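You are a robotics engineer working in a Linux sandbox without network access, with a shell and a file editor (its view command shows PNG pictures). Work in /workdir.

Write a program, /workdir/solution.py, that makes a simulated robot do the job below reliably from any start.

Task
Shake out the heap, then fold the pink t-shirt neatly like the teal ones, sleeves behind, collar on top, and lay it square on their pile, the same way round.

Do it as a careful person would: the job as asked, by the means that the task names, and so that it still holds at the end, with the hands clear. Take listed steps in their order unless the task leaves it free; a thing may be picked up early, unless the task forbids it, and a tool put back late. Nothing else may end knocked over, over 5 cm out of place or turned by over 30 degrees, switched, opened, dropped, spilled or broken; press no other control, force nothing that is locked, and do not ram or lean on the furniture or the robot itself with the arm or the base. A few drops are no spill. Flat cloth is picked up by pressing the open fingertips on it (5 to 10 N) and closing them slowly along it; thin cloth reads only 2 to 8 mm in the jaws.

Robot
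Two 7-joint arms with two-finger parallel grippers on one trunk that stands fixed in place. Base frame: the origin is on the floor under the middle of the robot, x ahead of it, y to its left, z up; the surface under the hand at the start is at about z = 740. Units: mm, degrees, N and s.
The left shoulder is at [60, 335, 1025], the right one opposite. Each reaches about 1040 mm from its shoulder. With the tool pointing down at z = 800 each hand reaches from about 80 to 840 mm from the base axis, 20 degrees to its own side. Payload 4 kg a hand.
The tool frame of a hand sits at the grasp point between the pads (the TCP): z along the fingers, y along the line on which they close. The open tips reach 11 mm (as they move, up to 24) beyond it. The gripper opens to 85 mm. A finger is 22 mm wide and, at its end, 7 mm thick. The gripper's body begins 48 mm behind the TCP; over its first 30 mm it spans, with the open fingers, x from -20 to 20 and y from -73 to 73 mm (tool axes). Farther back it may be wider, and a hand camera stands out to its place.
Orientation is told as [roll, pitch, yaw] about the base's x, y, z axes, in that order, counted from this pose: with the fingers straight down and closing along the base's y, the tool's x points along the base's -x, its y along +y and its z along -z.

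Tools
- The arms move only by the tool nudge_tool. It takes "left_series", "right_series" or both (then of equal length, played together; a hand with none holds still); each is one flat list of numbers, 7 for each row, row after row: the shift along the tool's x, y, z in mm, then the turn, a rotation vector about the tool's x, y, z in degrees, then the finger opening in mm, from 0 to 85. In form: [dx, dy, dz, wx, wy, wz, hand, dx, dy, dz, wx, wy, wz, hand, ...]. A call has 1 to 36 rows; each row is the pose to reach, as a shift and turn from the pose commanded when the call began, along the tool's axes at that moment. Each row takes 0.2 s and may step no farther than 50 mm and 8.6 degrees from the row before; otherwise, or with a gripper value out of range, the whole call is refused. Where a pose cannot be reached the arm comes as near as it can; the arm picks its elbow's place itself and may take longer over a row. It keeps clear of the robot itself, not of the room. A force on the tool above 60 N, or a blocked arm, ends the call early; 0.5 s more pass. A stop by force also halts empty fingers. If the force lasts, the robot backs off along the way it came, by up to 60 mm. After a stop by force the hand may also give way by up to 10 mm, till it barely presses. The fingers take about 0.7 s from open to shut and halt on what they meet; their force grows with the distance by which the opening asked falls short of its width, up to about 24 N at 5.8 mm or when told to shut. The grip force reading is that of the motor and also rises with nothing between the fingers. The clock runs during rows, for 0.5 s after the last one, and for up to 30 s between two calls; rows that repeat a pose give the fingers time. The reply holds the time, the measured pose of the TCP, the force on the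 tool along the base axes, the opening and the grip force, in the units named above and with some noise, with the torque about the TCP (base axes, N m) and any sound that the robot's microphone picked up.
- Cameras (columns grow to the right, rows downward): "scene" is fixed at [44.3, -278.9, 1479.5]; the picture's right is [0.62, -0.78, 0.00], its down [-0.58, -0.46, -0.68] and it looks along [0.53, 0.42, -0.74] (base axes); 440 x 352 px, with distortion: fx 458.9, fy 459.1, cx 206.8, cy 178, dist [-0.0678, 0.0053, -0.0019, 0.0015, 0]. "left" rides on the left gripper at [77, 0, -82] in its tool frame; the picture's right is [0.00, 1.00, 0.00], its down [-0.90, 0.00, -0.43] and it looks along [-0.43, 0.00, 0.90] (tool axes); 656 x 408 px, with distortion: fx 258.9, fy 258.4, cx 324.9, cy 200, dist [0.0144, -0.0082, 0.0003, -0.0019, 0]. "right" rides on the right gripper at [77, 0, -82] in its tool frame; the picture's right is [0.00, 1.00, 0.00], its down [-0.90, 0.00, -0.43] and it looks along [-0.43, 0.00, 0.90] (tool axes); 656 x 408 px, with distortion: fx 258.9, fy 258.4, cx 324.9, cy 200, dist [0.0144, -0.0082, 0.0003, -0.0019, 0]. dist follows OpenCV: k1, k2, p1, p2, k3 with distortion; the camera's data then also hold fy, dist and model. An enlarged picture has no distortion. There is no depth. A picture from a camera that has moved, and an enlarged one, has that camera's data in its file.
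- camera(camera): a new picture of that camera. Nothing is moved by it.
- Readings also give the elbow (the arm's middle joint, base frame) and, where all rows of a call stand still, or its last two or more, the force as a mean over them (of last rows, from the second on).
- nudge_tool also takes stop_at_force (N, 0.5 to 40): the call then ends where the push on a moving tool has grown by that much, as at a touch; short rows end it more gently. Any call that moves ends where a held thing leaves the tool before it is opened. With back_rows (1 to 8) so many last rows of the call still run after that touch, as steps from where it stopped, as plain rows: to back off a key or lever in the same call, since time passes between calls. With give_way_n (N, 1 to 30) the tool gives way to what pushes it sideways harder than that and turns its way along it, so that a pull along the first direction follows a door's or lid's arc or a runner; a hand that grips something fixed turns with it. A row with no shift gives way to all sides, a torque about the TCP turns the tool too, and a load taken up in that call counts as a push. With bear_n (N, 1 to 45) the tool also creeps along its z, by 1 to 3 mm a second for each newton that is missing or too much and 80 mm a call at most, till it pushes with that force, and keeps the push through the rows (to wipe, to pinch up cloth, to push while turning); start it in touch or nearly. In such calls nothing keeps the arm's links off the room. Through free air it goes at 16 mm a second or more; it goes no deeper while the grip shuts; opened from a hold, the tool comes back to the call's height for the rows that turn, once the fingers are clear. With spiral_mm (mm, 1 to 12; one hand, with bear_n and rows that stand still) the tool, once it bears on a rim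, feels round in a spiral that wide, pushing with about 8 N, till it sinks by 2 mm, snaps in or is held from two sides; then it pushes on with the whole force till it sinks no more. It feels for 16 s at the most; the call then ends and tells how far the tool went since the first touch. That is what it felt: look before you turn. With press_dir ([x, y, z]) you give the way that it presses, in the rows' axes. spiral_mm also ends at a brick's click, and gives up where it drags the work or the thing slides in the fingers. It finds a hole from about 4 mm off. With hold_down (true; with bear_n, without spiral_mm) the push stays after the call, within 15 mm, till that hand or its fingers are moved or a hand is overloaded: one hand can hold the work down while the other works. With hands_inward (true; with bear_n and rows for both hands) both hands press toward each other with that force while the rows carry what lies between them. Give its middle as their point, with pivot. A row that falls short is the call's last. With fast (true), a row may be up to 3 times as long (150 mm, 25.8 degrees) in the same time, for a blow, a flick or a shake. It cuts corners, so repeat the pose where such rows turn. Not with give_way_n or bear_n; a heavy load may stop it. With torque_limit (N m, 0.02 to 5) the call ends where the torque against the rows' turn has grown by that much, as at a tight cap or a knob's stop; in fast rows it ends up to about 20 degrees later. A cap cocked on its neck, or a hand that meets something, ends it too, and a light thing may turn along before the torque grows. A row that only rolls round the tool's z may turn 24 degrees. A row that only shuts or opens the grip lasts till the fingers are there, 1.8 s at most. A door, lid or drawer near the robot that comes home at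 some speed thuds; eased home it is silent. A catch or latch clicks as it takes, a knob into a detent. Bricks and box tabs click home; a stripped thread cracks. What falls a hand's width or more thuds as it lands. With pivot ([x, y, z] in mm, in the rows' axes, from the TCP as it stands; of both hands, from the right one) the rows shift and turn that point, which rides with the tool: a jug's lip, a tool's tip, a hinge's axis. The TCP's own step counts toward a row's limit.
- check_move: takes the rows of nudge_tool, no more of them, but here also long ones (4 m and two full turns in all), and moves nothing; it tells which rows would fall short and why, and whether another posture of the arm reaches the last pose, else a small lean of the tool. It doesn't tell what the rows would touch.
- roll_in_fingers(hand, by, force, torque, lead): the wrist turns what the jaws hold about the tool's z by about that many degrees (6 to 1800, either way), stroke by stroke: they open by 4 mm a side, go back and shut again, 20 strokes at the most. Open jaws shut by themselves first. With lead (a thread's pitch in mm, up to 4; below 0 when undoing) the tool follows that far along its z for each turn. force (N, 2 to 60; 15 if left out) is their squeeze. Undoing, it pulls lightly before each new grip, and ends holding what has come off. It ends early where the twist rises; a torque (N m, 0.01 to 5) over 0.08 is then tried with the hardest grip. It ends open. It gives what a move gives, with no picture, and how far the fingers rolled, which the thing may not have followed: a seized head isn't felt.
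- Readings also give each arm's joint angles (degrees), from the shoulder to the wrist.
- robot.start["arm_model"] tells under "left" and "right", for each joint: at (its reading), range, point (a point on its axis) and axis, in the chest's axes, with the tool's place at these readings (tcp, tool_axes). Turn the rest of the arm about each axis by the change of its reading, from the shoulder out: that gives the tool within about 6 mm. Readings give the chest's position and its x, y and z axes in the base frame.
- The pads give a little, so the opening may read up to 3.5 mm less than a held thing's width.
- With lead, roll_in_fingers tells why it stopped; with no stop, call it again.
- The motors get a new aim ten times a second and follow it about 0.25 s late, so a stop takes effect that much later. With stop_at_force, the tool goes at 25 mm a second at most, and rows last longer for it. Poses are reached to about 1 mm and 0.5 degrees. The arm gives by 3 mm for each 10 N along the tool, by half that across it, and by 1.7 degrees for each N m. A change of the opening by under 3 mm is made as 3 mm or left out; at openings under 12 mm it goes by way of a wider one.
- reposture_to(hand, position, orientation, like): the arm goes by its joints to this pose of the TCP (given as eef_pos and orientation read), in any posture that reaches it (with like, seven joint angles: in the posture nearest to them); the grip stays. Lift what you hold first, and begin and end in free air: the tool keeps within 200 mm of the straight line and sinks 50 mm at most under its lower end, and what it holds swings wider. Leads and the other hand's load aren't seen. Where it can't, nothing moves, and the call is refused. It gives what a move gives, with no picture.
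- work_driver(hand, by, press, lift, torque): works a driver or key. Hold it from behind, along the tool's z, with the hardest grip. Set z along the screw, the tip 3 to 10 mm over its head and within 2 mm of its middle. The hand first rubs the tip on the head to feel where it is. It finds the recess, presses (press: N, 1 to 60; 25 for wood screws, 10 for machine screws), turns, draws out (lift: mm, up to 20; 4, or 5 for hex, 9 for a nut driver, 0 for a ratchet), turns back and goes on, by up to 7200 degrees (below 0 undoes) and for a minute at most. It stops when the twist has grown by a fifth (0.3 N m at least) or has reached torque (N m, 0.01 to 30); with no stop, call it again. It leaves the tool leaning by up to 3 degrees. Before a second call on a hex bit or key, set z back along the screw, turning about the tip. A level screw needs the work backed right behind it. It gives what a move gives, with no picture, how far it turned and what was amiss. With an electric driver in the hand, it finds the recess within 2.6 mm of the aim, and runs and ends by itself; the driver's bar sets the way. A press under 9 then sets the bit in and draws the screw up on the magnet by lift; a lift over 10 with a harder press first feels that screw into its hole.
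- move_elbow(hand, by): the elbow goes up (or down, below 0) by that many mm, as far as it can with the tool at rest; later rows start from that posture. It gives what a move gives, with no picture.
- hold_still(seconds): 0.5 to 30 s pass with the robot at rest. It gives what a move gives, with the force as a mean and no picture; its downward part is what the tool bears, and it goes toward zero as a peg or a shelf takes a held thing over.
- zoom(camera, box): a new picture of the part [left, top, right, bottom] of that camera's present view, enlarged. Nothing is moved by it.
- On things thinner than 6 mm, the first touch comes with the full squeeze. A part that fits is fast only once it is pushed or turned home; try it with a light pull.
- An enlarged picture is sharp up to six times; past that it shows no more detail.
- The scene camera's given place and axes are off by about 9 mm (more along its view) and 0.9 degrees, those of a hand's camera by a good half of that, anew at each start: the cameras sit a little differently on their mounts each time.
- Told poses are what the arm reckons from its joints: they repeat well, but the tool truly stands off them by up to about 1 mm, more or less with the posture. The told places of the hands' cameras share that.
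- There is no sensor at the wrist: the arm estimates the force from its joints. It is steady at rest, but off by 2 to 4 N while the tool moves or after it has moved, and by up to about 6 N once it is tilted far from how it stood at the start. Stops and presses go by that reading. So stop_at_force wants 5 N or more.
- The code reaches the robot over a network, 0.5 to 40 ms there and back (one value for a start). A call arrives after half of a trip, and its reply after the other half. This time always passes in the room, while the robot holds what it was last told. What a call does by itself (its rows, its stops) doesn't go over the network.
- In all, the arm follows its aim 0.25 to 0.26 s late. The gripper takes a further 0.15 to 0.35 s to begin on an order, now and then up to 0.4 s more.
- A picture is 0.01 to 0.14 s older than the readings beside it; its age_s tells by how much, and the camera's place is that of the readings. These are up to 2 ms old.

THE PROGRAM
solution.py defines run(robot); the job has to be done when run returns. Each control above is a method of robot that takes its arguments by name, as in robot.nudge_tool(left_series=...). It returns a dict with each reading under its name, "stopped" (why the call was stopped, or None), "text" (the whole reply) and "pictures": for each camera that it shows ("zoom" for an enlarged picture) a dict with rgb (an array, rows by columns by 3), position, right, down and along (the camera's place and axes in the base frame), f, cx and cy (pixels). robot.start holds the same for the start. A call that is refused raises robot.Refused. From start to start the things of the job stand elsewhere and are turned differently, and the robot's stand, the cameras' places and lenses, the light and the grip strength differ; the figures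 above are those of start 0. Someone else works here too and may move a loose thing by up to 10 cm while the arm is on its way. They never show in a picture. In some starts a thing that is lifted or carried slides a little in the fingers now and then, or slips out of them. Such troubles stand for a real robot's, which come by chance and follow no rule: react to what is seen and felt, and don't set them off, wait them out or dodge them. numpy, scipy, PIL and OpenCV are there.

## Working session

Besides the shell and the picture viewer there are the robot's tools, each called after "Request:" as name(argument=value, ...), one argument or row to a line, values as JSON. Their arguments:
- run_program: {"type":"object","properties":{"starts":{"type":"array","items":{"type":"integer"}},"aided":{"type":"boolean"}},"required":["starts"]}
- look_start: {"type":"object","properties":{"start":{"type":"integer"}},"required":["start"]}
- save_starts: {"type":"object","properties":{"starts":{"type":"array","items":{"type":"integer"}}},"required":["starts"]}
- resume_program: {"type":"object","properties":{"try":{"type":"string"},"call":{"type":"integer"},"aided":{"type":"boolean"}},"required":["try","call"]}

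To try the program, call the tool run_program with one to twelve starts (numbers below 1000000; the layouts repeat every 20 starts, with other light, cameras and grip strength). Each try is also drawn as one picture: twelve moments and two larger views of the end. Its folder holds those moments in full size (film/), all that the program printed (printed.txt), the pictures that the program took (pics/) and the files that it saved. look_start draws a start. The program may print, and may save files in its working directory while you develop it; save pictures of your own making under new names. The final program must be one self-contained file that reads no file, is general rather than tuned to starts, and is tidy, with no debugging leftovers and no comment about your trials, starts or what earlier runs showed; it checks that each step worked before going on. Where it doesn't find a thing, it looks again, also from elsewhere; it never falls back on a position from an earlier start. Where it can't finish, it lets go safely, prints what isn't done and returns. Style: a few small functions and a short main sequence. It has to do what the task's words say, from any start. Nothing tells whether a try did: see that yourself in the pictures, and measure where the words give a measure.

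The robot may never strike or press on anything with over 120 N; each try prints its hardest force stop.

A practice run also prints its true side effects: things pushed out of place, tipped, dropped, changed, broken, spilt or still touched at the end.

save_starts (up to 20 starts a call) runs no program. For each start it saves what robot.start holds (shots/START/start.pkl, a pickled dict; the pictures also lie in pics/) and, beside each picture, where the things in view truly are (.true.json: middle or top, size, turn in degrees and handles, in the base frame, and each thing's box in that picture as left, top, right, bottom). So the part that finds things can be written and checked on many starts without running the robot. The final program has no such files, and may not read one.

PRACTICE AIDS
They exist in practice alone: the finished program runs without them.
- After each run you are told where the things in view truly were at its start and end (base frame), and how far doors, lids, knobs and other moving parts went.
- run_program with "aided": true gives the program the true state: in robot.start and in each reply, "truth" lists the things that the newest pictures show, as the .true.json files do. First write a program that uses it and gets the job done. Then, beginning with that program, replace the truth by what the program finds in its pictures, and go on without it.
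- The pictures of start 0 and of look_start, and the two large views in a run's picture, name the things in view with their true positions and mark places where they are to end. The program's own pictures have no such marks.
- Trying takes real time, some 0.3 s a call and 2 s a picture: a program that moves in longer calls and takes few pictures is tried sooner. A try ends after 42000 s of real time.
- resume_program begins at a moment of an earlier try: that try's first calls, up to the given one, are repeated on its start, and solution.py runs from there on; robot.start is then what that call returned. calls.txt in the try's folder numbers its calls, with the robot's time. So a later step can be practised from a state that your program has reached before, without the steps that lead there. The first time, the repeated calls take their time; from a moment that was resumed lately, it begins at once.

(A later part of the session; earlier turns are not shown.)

```bash
cd /workdir && wc -l src/*.py && cat dev/mk.sh && cat src/a_arms.py src/b_see.py
```

```text
  211 src/a_arms.py
  183 src/b_see.py
  149 src/c_shape.py
  236 src/d_hands.py
  168 src/e_shake.py
  144 src/f_fold.py
   20 src/g_main.py
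  110 src/z_debug.py
 1221 total
cd /workdir; cat src/[a-z]_*.py > solution.py; python3 -m py_compile solution.py
"""Shakes out the pink t-shirt, folds it like the teal ones and lays it on their pile."""
import itertools
from contextlib import suppress

import cv2
import numpy as np
from numpy.linalg import norm
from scipy import ndimage
from scipy.optimize import least_squares
from scipy.spatial.transform import Rotation as Rot

HANDS = ("left", "right")
SIDE = {"left": 1, "right": -1}
OTHER = {"left": "right", "right": "left"}
POSE = ("x", "y", "z", "yaw", "pitch", "roll", "grip")
DOWN = np.diag([-1.0, 1.0, -1.0])
UPPER_ARM, FOREARM, WRIST = 421.0, 314.0, 310.0
TABLE, PILE_TOP, TALLEST = 740.0, 790.0, 825.0


class Setback(Exception):
    """A step did not go as planned."""


class NoRoom(Setback):
    """A hand cannot get to a place."""


class Missed(Setback):
    """A hand did not get hold of the cloth."""


# ---------------------------------------------------------------- geometry

def unit(v):
    return np.asarray(v, float) / max(norm(v), 1e-9)


def heading(v):
    return np.degrees(np.arctan2(v[1], v[0]))


def towards(angle):
    return np.stack([np.cos(np.radians(angle)), np.sin(np.radians(angle))], -1)


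def left_of(v):
    return v[..., ::-1] * [-1, 1]


def wrapped(angle):
    return (angle + 180) % 360 - 180


def at(p, z, **more):
    return dict(x=p[0], y=p[1], z=z, **more)


def rot(yaw=0.0, pitch=0.0, roll=0.0):
    return Rot.from_euler("xyz", [roll, pitch, yaw], degrees=True).as_matrix() @ DOWN


def angle_between(a, b):
    return np.degrees(np.arccos(np.clip((np.trace(a.T @ b) - 1) / 2, -1, 1)))


# ---------------------------------------------------------------- arms

def from_shoulder(hand, p):
    return np.asarray(p[:3], float) - [60, 335 * SIDE[hand], 1025]


def strain(d, axes):
    """1 where a pose is too far from the shoulder, -1 where it is too near, and 0 where the arm reaches it."""
    w = d - WRIST * axes[:, 2]
    n = norm(w)
    elbow = np.arccos(np.clip((n * n + FOREARM ** 2 - UPPER_ARM ** 2) / (2 * n * FOREARM), -1, 1))
    return -1 if n < 296 else int(n > 708 or np.degrees(np.arccos(w @ axes[:, 2] / n) - elbow) > 98)


def attitude(hand, pose):
    """The tool's axes for a pose, tipped to or from the shoulder as far as reach demands."""
    d, axes = from_shoulder(hand, pose), rot(*pose[3:6])
    way = strain(d, axes)
    if not way:
        return axes
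    hinge, low, high = way * unit([d[1], -d[0], 0]), 0.0, 80.0 if way > 0 else 35.0
    for _ in range(9):
        mid = (low + high) / 2
        low, high = (mid, high) if strain(d, Rot.from_rotvec(hinge * mid, degrees=True).as_matrix() @ axes) == way else (low, mid)
    return Rot.from_rotvec(hinge * high, degrees=True).as_matrix() @ axes


def ball_joint(rotation):
    a, b, c = rotation.as_euler("ZYZ", degrees=True).tolist()
    return (a, b, c) if abs(a) < 100 else (wrapped(a + 180), -b, wrapped(c + 180))


def elbow_up(hand, position, axes):
    """Joint angles that reach a pose with the elbow straight above the line from shoulder to wrist."""
    mirror = np.diag([1.0, SIDE[hand], 1.0])
    axes = mirror @ axes @ mirror
    w = mirror @ from_shoulder(hand, position) - WRIST * axes[:, 2]
    n = np.clip(norm(w), 250, 725)
    rise = np.arccos((n * n + UPPER_ARM ** 2 - FOREARM ** 2) / (2 * n * UPPER_ARM))
    bend = np.arccos((n * n - UPPER_ARM ** 2 - FOREARM ** 2) / (2 * FOREARM * UPPER_ARM))
    swing, slope = np.arctan2(w[1], w[0]), np.arccos(unit(w)[2]) - rise
    wrist = Rot.from_euler("ZY", [swing, slope + bend]).inv() * Rot.from_matrix(axes @ np.diag([-1, -1, 1]))
    return [*np.degrees([-swing, slope, 0, bend]).tolist(), *ball_joint(wrist)]


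class Arms:
    """Moves the hands through absolute poses, each made of the parts named in POSE."""

    def __init__(self, robot):
        self.robot, self.read = robot, robot.start
        self.pose, self.axes = {}, {}
        for h in HANDS:
            width = self.read[h + "_gripper_width"]
            self.pose[h] = np.array([0, 0, 0, 160 * SIDE[h], 0, 0, 0.0 if width < 15 else min(85.0, width)])
            self.sync(h)

    def measured(self, h):
        return np.array(self.read[h + "_eef_pos"], float), rot(*self.read[h + "_orientation"][::-1])

    def sync(self, h):
        roll, pitch, yaw = self.read[h + "_orientation"]
        self.pose[h][:3], self.axes[h] = self.measured(h)
        self.pose[h][3:6] = self.pose[h][3] + wrapped(yaw - self.pose[h][3]), pitch, roll

    def holds(self, h):
        return self.pose[h][6] == 0 and self.read[h + "_gripper_width"] > 1.0

    def place(self, h, **key):
        """Brings an empty hand to a pose in free air, with its elbow up."""
        pose = np.array([key.get(k, v) for k, v in zip(POSE, self.pose[h])], float)
        axes = attitude(h, pose)
        angles = Rot.from_matrix(axes @ DOWN).as_euler("xyz", degrees=True)
        try:
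            self.read = self.robot.reposture_to(hand=h, position=pose[:3].tolist(), orientation=angles.tolist(),
                                                like=elbow_up(h, pose, axes))
        except self.robot.Refused as why:
            raise NoRoom(why)
        self.pose[h][3] = pose[3]
        self.sync(h)
        if norm(self.pose[h][:3] - pose[:3]) > 15:
            raise Setback(self.read["stopped"] or "the hand did not arrive")
        self.pose[h], self.axes[h] = np.append(pose[:6], self.pose[h][6]), axes

    def route(self, keys, step):
        hands = [h for h in HANDS if any(h in key for key in keys)]
        rows = [{h: (self.pose[h], self.axes[h]) for h in hands}]
        for key in keys:
            first = {h: rows[-1][h][0] for h in hands}
            last = {h: np.array([key.get(h, {}).get(k, v) for k, v in zip(POSE, first[h])], float) for h in hands}
            fewest = int(np.ceil(max(1, *[norm((last[h] - first[h])[:3]) / step for h in hands])))
            for n in range(fewest, fewest + 60):
                part = [{h: first[h] + (last[h] - first[h]) * (i + 1) / n for h in hands} for i in range(n)]
                part = [{h: (p, attitude(h, p)) for h, p in row.items()} for row in part]
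                turns = [angle_between(a[h][1], b[h][1]) for a, b in zip(rows[-1:] + part, part) for h in hands]
                if max(turns) < (24 if step > 50 else 8.4):
                    break
            rows += part
        return rows[1:]

    def series(self, h, rows):
        origin, axes = self.pose[h][:3], self.axes[h]
        return [float(v) for p, r in (row[h] for row in rows) for v in (
            *axes.T @ (p[:3] - origin), *Rot.from_matrix(axes.T @ r).as_rotvec(degrees=True), np.clip(p[6], 0, 85))]

    def go(self, *keys, step=45.0, **options):
        """Runs through keys ({hand: {part of POSE: value}}); a step over 50 mm a row makes a fast move."""
        rows, holding = self.route(keys, step), [h for h in HANDS if self.holds(h)]
        for part in (rows[i:i + 36] for i in range(0, len(rows), 36)):
            try:
                self.read = self.robot.nudge_tool(**{h + "_series": self.series(h, part) for h in part[0]},
                                                  **options, **({"fast": True} if step > 50 else {}))
            except self.robot.Refused as why:
                raise Setback(why)
            stopped, short = self.read["stopped"], False
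            for h, (pose, axes) in part[-1].items():
                self.pose[h], self.axes[h] = pose.copy(), axes
                position, true_axes = self.measured(h)
                short |= norm(position - pose[:3]) > 15 or angle_between(true_axes, axes) > 5
            if stopped or short or options or "out of reach" in self.read["text"]:
                for h in part[0]:
                    self.sync(h)
            if any(self.pose[h][6] == 0 and not self.holds(h) for h in holding):
                raise Setback("the shirt slipped from a hand")
            if stopped or short:
                if options:
                    return
                raise Setback(stopped) if stopped else NoRoom("a hand did not arrive")


def park(arms, hands=HANDS):
    """Takes empty hands up and apart, each as far as the other arm lets it, and then to their own sides."""
    middle = (arms.pose["left"][1] + arms.pose["right"][1]) / 2
    hands = sorted(hands, key=lambda h: arms.pose[h][0])
    low = [h for h in hands[::-1] if arms.pose[h][2] < 1000]
    for h in low * 3:
        x, y, z, yaw = arms.pose[h][:4]
        aside = at((x, SIDE[h] * max(SIDE[h] * y, min(SIDE[h] * middle + 190, 280))), 960, yaw=SIDE[h] * np.clip(SIDE[h] * yaw, 70, 220))
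        if h in low:
            with suppress(NoRoom):
                arms.go(*[{h: dict(z=880)}] * int(z < 860), {h: aside}, step=120)
                low.remove(h)
    for h in hands:
        spot = at((470, 430 if h == "left" else -290), 1040, yaw=180 * SIDE[h], pitch=0, roll=0)
        if norm(arms.pose[h][:6] - list(spot.values())) > 1:
            arms.place(h, **spot)


# ---------------------------------------------------------------- seeing

CORNER = np.array([980.0, 680.0])
GRID = np.stack(np.meshgrid(np.arange(CORNER[0], 150, -1), np.arange(CORNER[1], -600, -1), indexing="ij"), -1).astype(np.float32)
OVERVIEW = np.array([400.0, 0.0])
SHADED_RIM = (11, 8)  # of the teal shirts' length and width, too dark for their colour mask


def project(pic, xy, z):
    d = np.concatenate([xy, np.full_like(xy[..., :1], z)], -1) - np.float32(pic["position"])
    x, y, depth = (d @ np.float32(pic[k]) for k in ("right", "down", "along"))
    x, y = x / np.maximum(depth, 1), y / np.maximum(depth, 1)
    k1, k2, p1, p2, _ = pic.get("dist", np.zeros(5))
    r = np.minimum(x * x + y * y, 3)
    s = 1 + k1 * r + k2 * r * r
    u = pic["f"] * (x * s + 2 * p1 * x * y + p2 * (r + 2 * x * x)) + pic["cx"]
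    v = pic.get("fy", pic["f"]) * (y * s + p1 * (r + 2 * y * y) + 2 * p2 * x * y) + pic["cy"]
    return np.float32(u), np.float32(v)


def from_above(pic, z):
    """The picture laid on the level z, at 1 mm a pixel, with GRID as its places."""
    return cv2.remap(pic["rgb"], *project(pic, GRID, z), cv2.INTER_LINEAR)


def sample(image, xy):
    xy = np.asarray(xy)
    values = ndimage.map_coordinates(image, (CORNER - xy.reshape(-1, 2)).T, order=1, mode="nearest", output=np.float32)
    return values.reshape(xy.shape[:-1])


def window(image, centre, half):
    i, j = np.round(CORNER - centre).astype(int)
    return image[max(i - half, 0):i + half + 1, max(j - half, 0):j + half + 1]


def blurred(image, sigma):
    return cv2.GaussianBlur(image.astype(np.float32), (0, 0), sigma)


def opened(mask, size):
    disc = cv2.getStructuringElement(cv2.MORPH_ELLIPSE, (size, size))
    return cv2.morphologyEx(mask.astype(np.uint8), cv2.MORPH_OPEN, disc) > 0


def largest(mask):
    n, labels, stats, _ = cv2.connectedComponentsWithStats(mask.astype(np.uint8))
    return labels == 1 + np.argmax(stats[1:, 4]) if n > 1 else mask


def depth_in(mask):
    """For each place, how far it lies inside the mask; below zero outside."""
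    inside, outside = (cv2.distanceTransform(m.astype(np.uint8), cv2.DIST_L2, 5) for m in (mask, ~mask))
    return np.minimum(inside, 999) - np.minimum(outside, 999)


def outline_of(mask):
    contour = max(cv2.findContours(mask.astype(np.uint8), cv2.RETR_EXTERNAL, cv2.CHAIN_APPROX_NONE)[0], key=len)
    return CORNER - contour[:, 0, ::-1]


def colours(rgb, wood_tone=None):
    """Masks of the colours that matter, judged against the tone of the table's wood, and that tone."""
    c = np.log(blurred(rgb, 1.2) + 3)
    tone = np.stack([c[..., 0] - c[..., 1], c[..., 2] - c[..., 1], c[..., 1]], -1)
    if wood_tone is None:
        wood_tone = np.median(tone[(tone[..., 0] > 0.1) & (tone[..., 1] < -0.15) & (rgb.max(-1) > 40)], 0)
    red, blue, light = np.moveaxis(tone - wood_tone, -1, 0)
    return dict(wood=(abs(red) < 0.17) & (abs(blue + 0.04) < 0.23) & (light > -1.1),
                pink=(red > -0.03) & (blue > 0.22) & (light > -1.6),
                purple=(red > -0.2) & (blue > 0.72) & (light > -2.2),
                green=(red < -0.3) & (blue < 0.2) & (light > -1.5),
                teal=(red < -0.52) & (abs(blue - 0.33) < 0.15) & (light > -0.6)), wood_tone


def displacement(first, second, centre, half, reach, z):
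    """How much farther the second picture sees the things round `centre` than the first does."""
    a, b = (cv2.cvtColor(from_above(p, z), cv2.COLOR_RGB2GRAY) for p in (first, second))
    match = cv2.matchTemplate(window(b, centre, half + reach), window(a, centre, half), cv2.TM_CCOEFF_NORMED)
    return reach - np.array(np.unravel_index(match.argmax(), match.shape))


def image_plane(pic):
    return np.array([pic["right"], pic["down"]]).T


class Cloth:
    """A shirt as seen from above."""

    def __init__(self, rgb, mask, masks):
        self.mask = mask
        self.motif = largest(opened(masks["purple"], 5) & mask)
        self.face_up = self.motif.sum() > 300
        self.area, self.centre = mask.sum(), GRID[mask].mean(0, dtype=float)
        self.light = np.log(rgb.mean(-1, dtype=np.float32) + 3)
        self.depth = depth_in(mask)
        self.outline = outline_of(mask)


class Eye:
    """The left hand's camera, and what it has learnt about the free room on the table."""

    def __init__(self, arms):
        self.arms, self.error, self.near_edge, self.right_edge = arms, np.zeros(2), 320, 0
        self.taken = np.zeros((2, *GRID.shape[:2]), bool)
        self.table = self.room = self.headroom = self.pile_shows = None

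    def hover(self, spot, yaw=180):
        park(self.arms, HANDS if self.arms.pose["left"][2] < 1000 else ["right"])
        spot = np.clip(spot, [380, -160], [660, 500])
        self.arms.place("left", **at(spot + 41 * towards(yaw), 1245, yaw=yaw, pitch=22, roll=0))
        self.arms.go({"left": dict(grip=85)})

    def picture(self, box=None):
        robot = self.arms.robot
        pic = robot.zoom(camera="left", box=box)["pictures"]["zoom"] if box else robot.camera(camera="left")["pictures"]["left"]
        return {**pic, "position": pic["position"] + image_plane(pic) @ self.error}

    def calibrate(self):
        """Finds the shift of the camera on its mount that makes two views, a quarter turn apart, agree."""
        views = []
        for yaw in (90, 180):
            self.hover(OVERVIEW + [40, 0], yaw)
            views.append(self.picture([160, 20, 490, 300]))
        seen = displacement(*views, np.array(views[0]["position"][:2]), 130, 28, TABLE)
        if abs(seen).max() < 28:
            self.error = np.linalg.solve((image_plane(views[0]) - image_plane(views[1]))[:2], seen)

    def survey(self, spot):
        """Takes a wide picture and renews the maps of the distance to any thing (room) and to tall things (headroom)."""
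        self.hover(spot)
        wide = self.picture()
        in_view = {**wide, "rgb": np.full_like(wide["rgb"], 255)}
        in_view["rgb"][250:] = 0
        masks, tone = colours(from_above(wide, TABLE))
        hull = cv2.convexHull(cv2.findNonZero(opened(masks["wood"], 41).astype(np.uint8)))
        self.table = cv2.fillConvexPoly(np.zeros(GRID.shape[:2], np.uint8), hull, 1) > 0
        self.near_edge, self.right_edge = np.minimum((self.near_edge, self.right_edge), GRID[self.table].min(0)).astype(int)
        for level, z in enumerate((TABLE, TALLEST)):
            masks = colours(from_above(wide, z), tone)[0]
            things = opened(~opened(masks["wood"], 9), 15)
            if z == TALLEST:
                things &= (depth_in(self.taken[0]) > -12) & (depth_in(opened(masks["teal"], 31)) < -75)
                self.pile_shows = window(opened(masks["teal"], 23), spot, 230).any()
            seen = (from_above(in_view, z)[..., 0] == 255) & (depth_in(self.shirt_in(masks)) < -12)
            self.taken[level] = np.where(seen, things, self.taken[level])
        beyond_near_edge = GRID[..., 0] > GRID[self.table][:, 0].min() + 50
        self.room, self.headroom = (depth_in(~(taken & beyond_near_edge)) for taken in (self.taken.any(0), self.taken[1]))
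        return wide, tone

    def shirt_in(self, masks):
        pink = largest(opened((masks["pink"] | masks["purple"]) & self.table, 5))
        leaf = opened(masks["green"], 5) & (depth_in(pink) > -15)
        return ndimage.binary_fill_holes(pink | leaf)

    def pile_in(self, masks):
        return ndimage.binary_fill_holes(largest(opened(masks["teal"] & self.table, 7)))

    def find(self, pick, spot, z):
        """What `pick` makes of the colours at the level z, seen from above `spot` first and from elsewhere if need be."""
        spots = [spot, OVERVIEW, OVERVIEW + [0, 330], OVERVIEW + [0, -160], OVERVIEW + [200, 150]]
        for attempt in range(8):
            wide, tone = self.survey(spots[0])
            mask = pick(colours(from_above(wide, z), tone)[0])
            if mask.sum() < 9000:
                spots = spots[1:] or [OVERVIEW]
            elif abs(GRID[mask][:, 1].mean() - spots[0][1]) > 130 and attempt < 7:
                spots.insert(0, np.array([spots[0][0], GRID[mask][:, 1].mean()]))
            else:
                u, v = project(wide, outline_of(mask), z)
                box = np.clip([u.min() - 14, v.min() - 14, u.max() + 14, v.max() + 14], 0, [655, 407] * 2)
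                rgb = from_above(self.picture([int(b) for b in box]), z)
                masks = colours(rgb, tone)[0]
                return Cloth(rgb, pick(masks), masks)
        raise Setback("a shirt is not in sight")

    def shirt(self, spot=OVERVIEW, z=TABLE + 5):
        return self.find(self.shirt_in, spot, z)

    def pile(self, spot):
        return self.find(self.pile_in, spot, PILE_TOP - 14)
```

```bash
cd /workdir && cat src/c_shape.py src/d_hands.py
```

```text
# ---------------------------------------------------------------- reading the shirt's shape

# Half of the flat shirt's outline, as (distance from the hem, distance from the middle line).
PATTERN = dict(hem=[(0, 0), (0, 150)], side=[(12, 162), (245, 162)], sleeve=[(390, 148), (374, 190), (335, 240)],
               shoulder=[(391, 145), (410, 98), (430, 62)], neck=[(433, 44), (424, 25), (422, 0)])
BODY = ("hem", "side", "shoulder", "neck")
SLEEVE_TIP = np.array([328, 245])


class Frame:
    """Places on the table, counted from an origin: first along `turn`, then to the left of it."""

    def __init__(self, origin, turn):
        self.origin, self.turn = np.asarray(origin, float), wrapped(turn)
        self.ahead, self.left = towards(turn), towards(turn + 90)

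    def __call__(self, points):
        return self.origin + np.asarray(points, float) @ [self.ahead, self.left]

    def local(self, places):
        return (places - self.origin) @ np.transpose([self.ahead, self.left])


def mirrored(points):
    return np.array([(ahead, side * left, *rest) for ahead, left, *rest in points for side in (-1, 1)])


def pattern(*names):
    """Points along the named parts of the pattern, on both sides."""
    lines = [line for name in names for line in zip(PATTERN[name], PATTERN[name][1:])]
    return mirrored(np.concatenate([np.linspace(a, b, int(norm(np.subtract(a, b)) / 12) + 2) for a, b in lines]))


def fit_outline(depth, points, guesses, softnesses=(40, 10)):
    """The frame that lays the points best on an outline, and their mean misfit from 0 to 1."""
    def misfit(v, soft):
        d = sample(depth, Frame(v[:2], v[2])(points))
        return d / np.hypot(d, soft)

    def slopes(v, soft):
        return np.stack([(misfit(v + s, soft) - misfit(v - s, soft)) / (2 * s.sum()) for s in np.diag([1.5, 1.5, 0.4])], 1)

    fits = []
    for guess in guesses:
        v = [*guess.origin, guess.turn]
        for soft in softnesses:
            fit = least_squares(misfit, v, slopes, x_scale=(4, 4, 1), args=(soft,), max_nfev=25)
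            v = fit.x
        fits.append((Frame(v[:2], v[2]), 2 * fit.cost / len(points)))
    return min(fits, key=lambda f: f[1])


def frame_by_collar(cloth):
    """The shirt's frame, from the hem's middle toward the collar, if collar and shoulders show in the outline."""
    points, line = pattern("neck", "neck", "shoulder"), cloth.outline
    guesses = []
    for neck, a, b in zip(line[::6], np.roll(line, 120, 0)[::6], np.roll(line, -120, 0)[::6]):
        guesses += [Frame(neck - 422 * towards(turn), turn) for turn in heading(a - b) + np.array([-90, 90])]
    guesses = [g for g in guesses if sample(cloth.depth, g([(340, 0)])) > 40]
    guesses.sort(key=lambda g: np.minimum(abs(sample(cloth.depth, g(points))), 25).mean())
    frame, misfit = fit_outline(cloth.depth, points, guesses[:8] or [Frame(cloth.centre, 0)], (15, 6))
    return frame if misfit < 0.2 else None


def frame_by_body(cloth):
    """The shirt's frame, if most of its outline is that of the flat shirt."""
    guesses = [Frame(cloth.centre - 225 * towards(turn), turn) for turn in range(0, 360, 30)]
    frame, misfit = fit_outline(cloth.depth, pattern(*BODY), guesses)
    return frame if misfit < 0.3 and cloth.area > 125000 else None


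def frame_by_hem(cloth, hem):
    """The shirt's frame, roughly, if its whole length lies spread behind the hem."""
    ahead = unit(left_of(hem[0][0] - hem[1][0]))
    frame = Frame((hem[0][0] + hem[1][0]) / 2, heading(ahead * (ahead @ (cloth.centre - hem[0][0]))))
    body = frame.local(GRID[cloth.mask][::9])
    if cloth.area > 92000 and body[:, 0].max() > 385:
        lower, upper = (body[abs(body[:, 0] - along) < 30, 1].mean() for along in (50, 190))
        return Frame(frame((0, lower)), frame.turn + heading((140, upper - lower)) / 2)


def to_edge(cloth, start, direction):
    return np.argmax(sample(cloth.depth, start + np.arange(500)[:, None] * direction) < 0)


def sleeve_tip(cloth, frame, side):
    """How far along the shirt a sleeve stands out most, and how far out that is."""
    outline = frame.local(cloth.outline) * [1, side]
    outline = outline[abs(outline[:, 0] - 315) < 30]
    return np.array([outline[outline[:, 1] > outline[:, 1].max() - 5, 0].mean(), outline[:, 1].max()])


def ready_to_fold(cloth, frame, slack):
    """Whether the shirt lies flat on its face, collar toward the robot and sleeves out."""
    droop = max(norm(sleeve_tip(cloth, frame, side) - SLEEVE_TIP) for side in (-1, 1))
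    return (not cloth.face_up and abs(frame.turn) > 148 and droop < min(22 + 5 * slack, 60)
            and abs(sample(cloth.depth, frame(pattern(*BODY)))).max() < min(9 + slack, 15))


def box_of(cloth, turn):
    """The rectangle round a folded shirt: a frame at its middle, within 45 degrees of `turn`, and its length and width."""
    body = GRID[cloth.mask][::5]
    boxes = [(frame, np.percentile(frame.local(body), (1.5, 98.5), axis=0))
             for frame in (Frame(cloth.centre, turn + t) for t in np.arange(-45, 45, 0.5))]
    frame = min(boxes, key=lambda box: np.prod(box[1][1] - box[1][0]))[0]
    low, high = np.percentile(frame.local(body), (0.2, 99.8), axis=0)
    return Frame(frame((low + high) / 2), frame.turn), high - low


def sticking_out(cloth, box, size):
    """How far any part stands out from the sides or from the fold of a folded shirt."""
    along, left = box.local(cloth.outline).T
    edges = [side * left[(side * left > size[1] / 4) & (abs(along) < size[0] / 2 - 15)] for side in (-1, 1)]
    edges.append(-along[(along < -size[0] / 4) & (abs(left) < size[1] / 2 - 15)])
    return max(edge.max() - np.median(edge) for edge in edges)


def tips_of(cloth):
    """The corners of the outline, as (place, outward direction, bluntness)."""
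    blunt = sample(blurred(cloth.mask, 16), cloth.outline)
    corners = (blunt == ndimage.minimum_filter1d(blunt, 51, mode="wrap")) & (blunt < 0.45)
    body = GRID[cloth.mask]
    return [(p, unit(p - body[norm(body - p, axis=1) < 40].mean(0)), b) for p, b in zip(cloth.outline[corners], blunt[corners])]


def stitched(cloth, p, q):
    """How much of the edge from p to q has the hem's line of stitches just inside it."""
    inward = unit(left_of(p - q))
    inward *= np.sign(inward @ (cloth.centre - p))
    line = np.linspace(p, q, 250)[20:-20]
    bulge = ndimage.gaussian_filter1d(sample(cloth.depth, line), 6)
    band = sample(cloth.light, line[:, None] + (np.arange(7, 26) - bulge[:, None])[..., None] * inward)
    band = ndimage.gaussian_filter(band, (7, 0.8))
    ridge = (np.minimum(band[:, :-8], band[:, 8:]) - band[:, 4:-4]).max(1)
    return np.mean(ridge > 0.075) if abs(bulge).max() < 40 else -1


def find_hem(cloth, doubt):
    """The two corners between which the hem shows best, as a long, stitched edge with square ends; else None."""
    def score(a, b):
        edge = a[0] - b[0]
        square = min(a[1] @ unit(edge), -b[1] @ unit(edge))
        return 8 * stitched(cloth, a[0], b[0]) + min(norm(edge), 310) / 80 + 1.4 * square - 12 * max(a[2], b[2]) - 3.3

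    pairs = [(a, b) for a, b in itertools.combinations(tips_of(cloth), 2) if 185 < norm(a[0] - b[0]) < 345]
    best = max(pairs, key=lambda pair: score(*pair), default=None)
    return best if best and score(*best) > -doubt else None


# ---------------------------------------------------------------- taking hold and letting go

HAND_BULK = np.array([(0, 0, -60), (62, 0, -82), (0, 0, -150), (0, 0, -230), (0, 0, -310)])


def finger_length(opening):
    return np.interp(opening, (0, 30, 50, 70, 85), (23.7, 23.3, 20.9, 16, 11))


def has_room(eye, place, axes, opening):
    """Whether a hand with its fingertips on the table stays clear of the things round it."""
    fingers = [(side * x, opening / 2 + y, z) for side in (-1, 1) for x, y, z in ((11, -12, 22), (11, 8, 22), (12, 26, -8), (20, 32, -45))]
    parts = mirrored(fingers + [(102, 25, -62)]) @ axes.T + [*place, 0] - axes[:, 2] * finger_length(opening)
    room = np.minimum(sample(eye.room, parts[:, :2]) + np.interp(parts[:, 2], (12, 20, 58, 60), (0, 12, 12, 999)), sample(eye.headroom, parts[:, :2]))
    return parts[-1, 2] > 35 and room[parts[:, 2] < TALLEST - TABLE + 10].min() > 10


def stances(eye, hand, inner, outward, opening, most_twist, liked_yaw):
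    """The stances in which a hand can close its jaws about along `outward` with both tips level, with their costs and bulk."""
    found = []
    for swing, pitch, flip in itertools.product(range(-60, 61, 10), range(-42, 43, 6), (-90, 90)):
        yaw = 140 * SIDE[hand] + wrapped(heading(outward) + swing + flip - 140 * SIDE[hand])
        axes, middle = rot(yaw, pitch), inner + towards(heading(outward) + swing) * opening / 2
        inset = next((d for d in (0, 8, 16, 26, 40) if has_room(eye, middle - d * outward, axes, opening)), None)
        place = [*middle - (inset or 0) * outward, TABLE] - 24 * axes[:, 2]
        if (inset is not None and not any(strain(from_shoulder(hand, place) * k, axes) for k in (0.98, 1.008))
                and abs(elbow_up(hand, place, axes)[6]) < most_twist):
            cost = abs(swing) + 1.3 * inset + abs(pitch) / 3 + abs(yaw - liked_yaw) / 8
            found.append((cost, (inner - inset * outward, outward, yaw, pitch), place + HAND_BULK @ axes.T))
    return sorted(found, key=lambda stance: stance[0])[:60]


def with_stances(eye, grips, opening, most_twist=145, wrists_apart=220):
    """Adds the best yaw and pitch to each grip ({hand: (place of the inner finger, outward direction)})."""
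    def cost(choice):
        return sum(stance[0] for stance in choice) + max(wrists_apart - norm(choice[0][2][-1] - choice[-1][2][-1]), 0) / 7

    turn = wrapped(heading(grips["left"][0] - grips["right"][0]) - 90) if len(grips) == 2 else None
    options = [stances(eye, h, *grip, opening, most_twist, 180 * SIDE[h] if turn is None else turn + 90 * SIDE[h]) for h, grip in grips.items()]
    for choice in sorted(itertools.product(*options), key=cost):
        if turn is None or norm(choice[0][2][:, None] - choice[1][2], axis=-1).min() > 112:
            return {h: stance[1] for h, stance in zip(grips, choice)}
    raise NoRoom("the hands have no room to take hold")


def scoop_path(inner, outward, yaw, pitch, opening, level, thickness):
    """Poses in which one finger rests on the cloth at `inner` while the other sweeps the edge up against it."""
    side = np.sign(rot(yaw)[:2, 1] @ outward)
    roll = -side * np.degrees(np.arcsin(thickness / opening))
    axes = rot(yaw, pitch, roll)
    grips = opening * np.array([1, 1, 0.8, 0.6, 0.4, 0.2, 0, 0, 0])
    path = []
    for i, (lagging, grip) in enumerate(zip(grips, grips[1:])):
        resting, sweeping = (axes @ [0, k * side * lagging / 2, finger_length(lagging)] for k in (-1, 1))
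        z = level - 1.5 - sweeping[2] + 10 * abs(np.sin(np.radians(pitch))) + 0.6 * thickness * (1 - lagging / opening) ** 2
        path.append(at(inner - resting[:2], z, yaw=yaw + 0.7 * (i % 2), pitch=pitch, roll=roll, grip=grip))
    return path


def approach(arms, poses):
    """Brings the hands over their places, the far one first or, if the near one is in its way, that one first."""
    for order in (-1, 1):
        park(arms, [h for h in HANDS if len(poses) == 2 or h not in poses])
        with suppress(NoRoom):
            for h in sorted(poses, key=lambda h: order * poses[h]["x"]):
                arms.place(h, **{**poses[h], "z": 930})
            return
    raise NoRoom("the arms are in each other's way")


def scoop(arms, grips, opening, thickness=0.0, level=TABLE):
    """Takes hold of the cloth; grips is {hand: (place of the inner finger, outward direction, yaw, pitch)}."""
    paths = {h: scoop_path(*grip, opening, level, thickness) for h, grip in grips.items()}
    approach(arms, {h: path[0] for h, path in paths.items()})
    arms.go({h: {**path[0], "z": level + 125} for h, path in paths.items()}, step=120)
    arms.go({h: {**path[0], "z": path[0]["z"] + 15} for h, path in paths.items()},
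            *[dict(zip(paths, keys)) for keys in zip(*paths.values())])
    if not all(arms.holds(h) for h in grips):
        raise Missed("the jaws closed on nothing")


def pluck(arms, place):
    """Pinches the cloth from above with one hand, at whatever height it lies."""
    h = "left" if place[1] > 0 else "right"
    park(arms)
    arms.place(h, **at(place, 950, yaw=180 * SIDE[h]))
    arms.go({h: dict(z=880, grip=50)})
    arms.go({h: dict(z=TABLE + 15)}, stop_at_force=6)
    arms.go(*[{h: dict(grip=grip)} for grip in (50, 50, 50, 40, 30, 20, 10, 0, 0, 0)], bear_n=6)
    if not arms.holds(h):
        raise Missed("the jaws closed on nothing")


def let_go(arms, hands, ahead, opening=24):
    """Opens the hands and wipes them off forward, so that the edge they held falls flat."""
    start = {h: arms.pose[h].copy() for h in hands}
    arms.go(*[{h: at(start[h][:2] + s * ahead, start[h][2] + z, grip=opening) for h in hands}
              for s, z in ((1, 1), (2, 2), (4, 4), (20, 12), (34, 45), (34, 90))])


def brush(arms, eye, start, end):
    """Sweeps the right hand's fingertips along just above the cloth, which turns out what lies folded over on top."""
    way = unit(end - start)
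    yaw = wrapped(2 * (heading(way) + 230)) / 2 - 140
    roll = 25 * np.sign(rot(yaw, 0, 25)[:2, 2] @ way)
    axes = rot(yaw, 0, roll)
    free = list(itertools.takewhile(lambda p: p[0] > eye.near_edge + 30 and has_room(eye, p, axes, 30), np.linspace(start, end, 11)))
    if len(free) > 4:
        path = [at(p - 24 * axes[:2, 2], TABLE + 31 + 5 * max(i + 4 - len(free), 0)) for i, p in enumerate(free)]
        with suppress(NoRoom):
            approach(arms, {"right": dict(path[0], yaw=yaw, pitch=0, roll=roll)})
            arms.go({"right": dict(z=TABLE + 70, grip=3)}, step=100)
            arms.go(*[{"right": pose} for pose in path + [dict(z=TABLE + 100)]], step=25)


def span(arms):
    """Middle, turn and length of the line from the right hand to the left."""
    left, right = (arms.pose[h][:2] for h in HANDS)
    return (left + right) / 2, wrapped(heading(left - right) - 90), norm(left - right)


def abreast(arms, middle, z, turn, width, tilt=None):
    """Both hands side by side, facing along `turn`; they turn with the line between them, and `tilt` points them ahead."""
    key = {}
    for h in HANDS:
        yaw = SIDE[h] * np.clip(SIDE[h] * (arms.pose[h][3] + turn - span(arms)[1]), 30, 235)
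        key[h] = at(middle + SIDE[h] * left_of(towards(turn)) * width / 2, z, yaw=yaw)
        if tilt is not None:
            along, across = towards(yaw - turn)
            key[h].update(pitch=max(SIDE[h] * across, 0) * max(280 - width, 0) / 4 - tilt * along, roll=-tilt * across)
    return key


def roomiest(eye, shape, xs, ys, turns, liking):
    """The frame in which the points of shape (ahead, left, room wanted) lack the least room."""
    x, y, turn = (v.reshape(-1, 1) for v in np.meshgrid(xs, ys, turns))
    ahead, left, wanted = np.transpose(shape)
    origin, d = np.stack([x, y], -1), towards(turn)
    lack = np.maximum(wanted - sample(eye.room, origin + ahead[:, None] * d + left[:, None] * left_of(d)), 0)
    best = np.argmin((lack ** 2).sum(1) + liking(x, y, turn)[:, 0])
    return Frame(origin[best, 0], float(turn[best, 0]))


# ---------------------------------------------------------------- shaking and laying down

def hand_track(width):
    """Where the hands come low as they lay the shirt down, with the room that they want there."""
    return mirrored([(ahead, width / 2, 50) for ahead in range(-35, 120, 30)])


def track_room(eye, end, width):
    return sample(eye.room, end(hand_track(width)[:, :2])).min()


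def lay_down(arms, eye, stance, end, width, way):
    """Draws the hanging shirt along `way` (ahead of `end`, height) onto the table; gives where the hands let go."""
    low = np.clip(934 - 5 * track_room(eye, end, width), 774, 880)
    keys = [stance(end((ahead, 0)), max(z, low)) for ahead, z in way + [(170, 900), (45, 800), (0, 0)]]
    arms.go(keys[0], step=100)
    arms.go(*keys[1:], step=100)
    let_go(arms, list(keys[0]), -end.ahead)
    return [np.array([pose["x"], pose["y"]]) for pose in keys[-1].values()]


def trail_out(arms, eye, hand):
    """Shakes the shirt from one hand and draws it out on the table, its lowest corner farthest."""
    strip = [*hand_track(0), *mirrored([(ahead, 70, 25) for ahead in range(100, 560, 70)])]
    end = roomiest(eye, strip, range(max(320, eye.near_edge + 50), 420, 20), range(-300, 60, 20), range(0, 50, 5),
                   lambda x, y, turn: (x - 320) * 3 + (turn - 30) ** 2 / 2 + abs(y + 180))
    top = np.array([560, end.origin[1] + 140])
    arms.go({hand: dict(z=max(arms.pose[hand][2], 900))}, {hand: at(top, 1320, yaw=180 * SIDE[hand], pitch=0, roll=0)},
            *[{hand: at(top - s * end.ahead, 1320 - s)} for s in (70, 0, 70, 0)], step=120)
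    return lay_down(arms, eye, lambda p, z: {hand: at(p, z)}, end, 0, [(540, 1295), (290, 1080)])


def shake_between_hands(arms, hold):
    """Lifts the shirt with both hands, spreads it between them and shakes it; gives the hands' distance and tilt."""
    (start, turn, width), middle, height = span(arms), np.array([520, -20]), 1200
    tilt = 50 if hold == "shoulders" else 0
    arms.go({h: dict(z=855 - 25 * SIDE[h] * np.sin(np.radians(turn))) for h in HANDS},
            abreast(arms, start * 0.8 + middle * 0.2, 930, turn * 0.55, width * 0.97),
            abreast(arms, middle, height, 0, width * 0.97, tilt), step=100)
    widest = dict(tips=470, hem=295, turn=width, shoulders=width + 8)[hold]
    if widest > width + 20:
        arms.go(abreast(arms, middle, height, 0, widest), stop_at_force=4)
    width = span(arms)[2] - 14 if arms.read["stopped"] else max(widest, width)
    arms.go(*[abreast(arms, middle + [s, 0], height - s, 0, width - 10) for s in (0, 45, -20, 45, -20, 0)], step=140)
    return width, tilt


def resting_place(eye, hold, width):
    """Where two hands should let go of the shirt, so that there is room for what comes after that kind of hold."""
    def liking(x, y, turn):
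        rightmost = y + 470 * np.sin(np.radians(turn)) - width / 2
        return 4 * x + turn ** 2 + y ** 2 / 40 + 1000 * np.maximum(eye.right_edge + 150 - rightmost, 0)

    if hold == "turn":
        return roomiest(eye, [*hand_track(width), *mirrored([(200, 170, 20)])], range(470, 640, 20), range(-40, 140, 20), [-88],
                        lambda x, y, turn: (x - 470) + abs(y - 40))
    shape = {"tips": [(ahead, min(width / 2, 185), 20) for ahead in (110, 220, 330)],
             "hem": [(120, 157, 15), (250, 190, 15), (330, 215, 15), (380, 130, 40)],
             "shoulders": [(40, 240, 50), (120, 200, 20), (190, 190, 20), (250, 162, 20), (340, 162, 65)]}[hold]
    nearest = max(335, eye.near_edge + 62) + (25 if hold == "shoulders" else 0)
    return roomiest(eye, [*hand_track(width), *mirrored(shape)], range(min(nearest, 390), 400, 10),
                    range(-200, 120, 10), range(-18, 25, 3), liking)


def spread_out(arms, eye, hold):
    """Shakes the shirt from two hands and lays it out."""
    width, tilt = shake_between_hands(arms, hold)
    end = resting_place(eye, hold, width)
    way = [(200, 1195), (190, 1000)] if hold == "turn" else [(470, 1195), (450, 1135)]
    return lay_down(arms, eye, lambda p, z: abreast(arms, p, z, end.turn, width, tilt * min(max(z - 810, 0) / 150, 1)), end, width, way)


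def put_down(arms, eye):
    """After a setback: lays down whatever is still held, and parks the hands; gives where it was let go."""
    for attempt in range(4):
        try:
            holding = [h for h in HANDS if arms.holds(h)]
            if attempt == 0 and holding and arms.pose[holding[-1]][2] > 900:
                arms.go(*[{OTHER[holding[-1]]: dict(grip=40)}] * 3)
                park(arms, [OTHER[holding[-1]]])
                return trail_out(arms, eye, holding[-1])
            if attempt < 2 and holding:
                arms.go({h: dict(z=min(arms.pose[h][2], 880)) for h in holding})
            arms.go(*[{h: dict(grip=30) for h in HANDS}] * 3)
            for h in HANDS if attempt else ():
                arms.place(h, z=max(arms.pose[h][2], 930))
            park(arms)
            break
        except Setback as why:
            print("While letting go:", why)
    return []
```

```bash
cd /workdir && cat src/e_shake.py
```

```text
# ---------------------------------------------------------------- shaking out

def bearing(p):
    """Of two places, the one with the larger bearing is the left hand's, or the arms would cross."""
    return heading(p + [250, 0])


def by_bearing(tips):
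    return sorted(tips, key=lambda tip: -bearing(tip[0]))


def tip_near(cloth, place):
    return min(tips_of(cloth), key=lambda tip: norm(tip[0] - place) + 200 * tip[2])


def promising_tips(cloth, places):
    """The one or two corners to take next, given where the hands last let go of the shirt."""
    def best(score):
        return max(tips_of(cloth), key=lambda tip: score(tip[0]) - 200 * tip[2])

    if not places:
        return [best(lambda p: norm(p - cloth.centre))]
    held = [tip_near(cloth, place) for place in places]
    if len(places) == 1:
        far = best(lambda p: norm(p - places[0]))
        return [far, held[0]] if norm(far[0] - held[0][0]) > 440 else [far]
    across = unit(left_of(places[0] - places[1]))
    across *= np.sign((cloth.centre - places[0]) @ across)
    deep = best(lambda p: (p - places[0]) @ across)
    if (deep[0] - places[0]) @ across > 330 and cloth.area > 90000:
        return [best(lambda p: p @ (across + 0.7 * side * left_of(across))) for side in (1, -1)]
    mate = min(held, key=lambda tip: norm(tip[0] - deep[0]) + 1000 * (norm(tip[0] - deep[0]) < 230))
    return [deep, mate] if norm(mate[0] - deep[0]) >= 230 and (deep[0] - places[0]) @ across > 150 else [deep]


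def tip_grips(cloth, tips):
    """Scoop grips for one corner, or for two (the left hand's first) with the jaws square to the line between them."""
    if len(tips) == 1:
        p, outward, _ = tips[0]
        return {"right" if p[1] < 150 else "left": (p - 27 * outward, outward)}
    across = unit(left_of(tips[0][0] - tips[1][0]))
    across *= np.sign((tips[0][0] - cloth.centre) @ across) or 1
    return {h: (p - 17 * outward - 15 * across, across) for h, (p, outward, _) in zip(HANDS, tips)}


def shoulder_grip(cloth, frame, side, widest):
    """A grip on the shoulder's edge, narrow where the collar points away, since it would flop over between wide grips."""
    away = abs(frame.turn) < 110
    middle = 0.65 * frame.local(GRID[cloth.motif].mean(0))[1] if cloth.face_up else 0
    for out in (102, 112, 122, 95) if away else range(widest, 105, -10):
        start = frame((290, middle + side * out))
        top = to_edge(cloth, start, frame.ahead)
        grip = start + (top - (29 if away else 25)) * frame.ahead
        if -24 < 290 + top - (447 - 0.41 * out) < 32 and sample(cloth.depth, grip) > 14:
            return grip, frame.ahead
    outline = frame.local(cloth.outline) * [1, side]
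    corner = cloth.outline[np.argmax(outline[:, 0] - 0.8 * abs(outline[:, 1] - side * middle - (115 if away else 140)))]
    return corner - 26 * frame.ahead - 12 * side * frame.left, frame.ahead


def widest_grip(eye):
    """How far from the shirt's middle the hands may hold it and still have room to lay it down."""
    return next((out for out in (175, 165) if track_room(eye, resting_place(eye, "shoulders", 2 * out), 2 * out) > 34), 155)


def two_handed(cloth, frame, holds, places, widest):
    """Ways to take the shirt with both hands, the most promising first, as (kind of hold, grips)."""
    def in_a_row(hold):
        return len(list(itertools.takewhile(hold.__eq__, reversed(holds))))

    face, last, held = 1 if cloth.face_up else -1, holds[-1] if len(places) == 2 else None, [tip_near(cloth, p) for p in places]
    if last == "turn":
        yield "hem", tip_grips(cloth, held[::-1])
    promising, hem = promising_tips(cloth, places), find_hem(cloth, 1 if last == "tips" and cloth.area > 88000 else 0)
    if not hem and last == "hem" and in_a_row("hem") < 2:
        hem = held
    if last == "shoulders" and cloth.area > 100000 and len(promising) == 2 and not (hem and hem[0][0][0] > cloth.centre[0]):
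        hem = promising
    guess = hem and frame_by_hem(cloth, hem)
    if not frame and guess and (abs(guess.turn) < (110 if cloth.area > 120000 else 50) or last == "shoulders"):
        frame = guess
    if in_a_row("shoulders") >= np.interp(cloth.area, (120000, 130000, 140000, 144000), (2, 3, 4, 6)):
        frame = None
    if frame:
        shoulders = {h: shoulder_grip(cloth, frame, SIDE[h] * face, widest) for h in HANDS}
        if bearing(shoulders["left"][0]) > bearing(shoulders["right"][0]) - 3:
            yield "shoulders", shoulders
    if hem and in_a_row("hem") < 3:
        grips = tip_grips(cloth, by_bearing(hem))
        wrong_way = guess and face * (grips["left"][0] - grips["right"][0]) @ left_of(grips["left"][1]) > 0
        if wrong_way and abs(bearing(hem[0][0]) - bearing(hem[1][0])) < 6:
            yield "hem", dict(left=grips["right"], right=grips["left"])
        yield "turn" if wrong_way and "turn" not in holds[-2:] else "hem", grips
    if frame and bearing(shoulders["left"][0]) < bearing(shoulders["right"][0]):
        yield "shoulders", dict(left=shoulders["right"], right=shoulders["left"])
    if in_a_row("tips") < 3:
        yield "tips", tip_grips(cloth, by_bearing(promising))


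def one_handed(cloth, places):
    """Ways to take the shirt with one hand, the most promising first."""
    edges = [(p, unit(p - cloth.centre), 0) for p in cloth.outline[::60]]
    for tip in promising_tips(cloth, places) + sorted(tips_of(cloth), key=lambda tip: -norm(tip[0] - cloth.centre)) + edges:
        yield "one", tip_grips(cloth, [tip])


def take_hold(arms, eye, cloth, choices, missed):
    """Takes the first choice that leaves the hands room and has not been missed twice, else any part; gives its kind."""
    for hold, grips in choices:
        places = [grip[0] for grip in grips.values()]
        if sum(all(min(norm(p - q) for q in miss) < 30 for p in places) for miss in missed) >= 2:
            continue
        if len(places) == 2 and norm(places[0] - places[1]) < 180:
            continue
        with suppress(NoRoom):
            grips = with_stances(eye, grips, 46)
            missed.append(places)
            scoop(arms, grips, 46)
            return hold if len(grips) == 2 else "one"
    inside = GRID[cloth.depth > 0.6 * cloth.depth.max()]
    missed.append([inside[len(missed) * 997 % len(inside)]])
    pluck(arms, missed[-1][0])
    return "one"


def strokes(cloth, ahead, just_flipped):
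    """Lines along which to brush out what seems folded over: the collar after the shirt is flipped, later the sleeves."""
    frame = frame_by_body(cloth)
    if not frame or frame.ahead @ ahead < 0.9:
        frame = Frame(cloth.centre - to_edge(cloth, cloth.centre, -ahead) * ahead, heading(ahead))
    if just_flipped:
        length = np.mean([300 + to_edge(cloth, frame((300, left)), frame.ahead) for left in (-45, 0, 45)])
        return [frame([(280, 0), (445, 0)])] if length < 405 and cloth.area > 112500 else []
    reaches = {side: to_edge(cloth, frame((325, 0)), side * frame.left) for side in (-1, 1)}
    return [frame([(335, side * (2 * reach - 290)), (320, side * 215)])
            for side, reach in reaches.items() if 70 < reach < 163 and cloth.area > 122000]


def look_and_smooth(arms, eye, holds, places):
    """Looks at the shirt; where it was just laid on its face by the shoulders, brushes it out first if need be."""
    cloth = eye.shirt()
    if holds[-1:] == ["shoulders"] and len(places) == 2 and not cloth.face_up:
        for line in strokes(cloth, unit(left_of(places[0] - places[1])), holds[-2] != "shoulders"):
            brush(arms, eye, *line)
            cloth = eye.shirt()
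    return cloth


def shake_out(arms, eye):
    """Shakes the shirt and lays it down again till it lies flat on its face; gives its view and its frame."""
    holds, places, missed = [], [], []
    for _ in range(24):
        try:
            cloth = look_and_smooth(arms, eye, holds, places)
            body = frame_by_body(cloth)
            if body and ready_to_fold(cloth, body, max(holds.count("shoulders") - 1, 0)):
                return cloth, body
            choices = two_handed(cloth, frame_by_collar(cloth) or body, holds, places, widest_grip(eye)) if holds else []
            hold = take_hold(arms, eye, cloth, itertools.chain(choices, one_handed(cloth, places)), missed)
            places = []
            places = spread_out(arms, eye, hold) if hold != "one" else trail_out(arms, eye, next(filter(arms.holds, HANDS)))
            holds, missed = holds + [hold], []
        except Setback as why:
            print("While shaking out:", why)
            places = put_down(arms, eye) or places
    raise Setback("the shirt would not lie flat")
```

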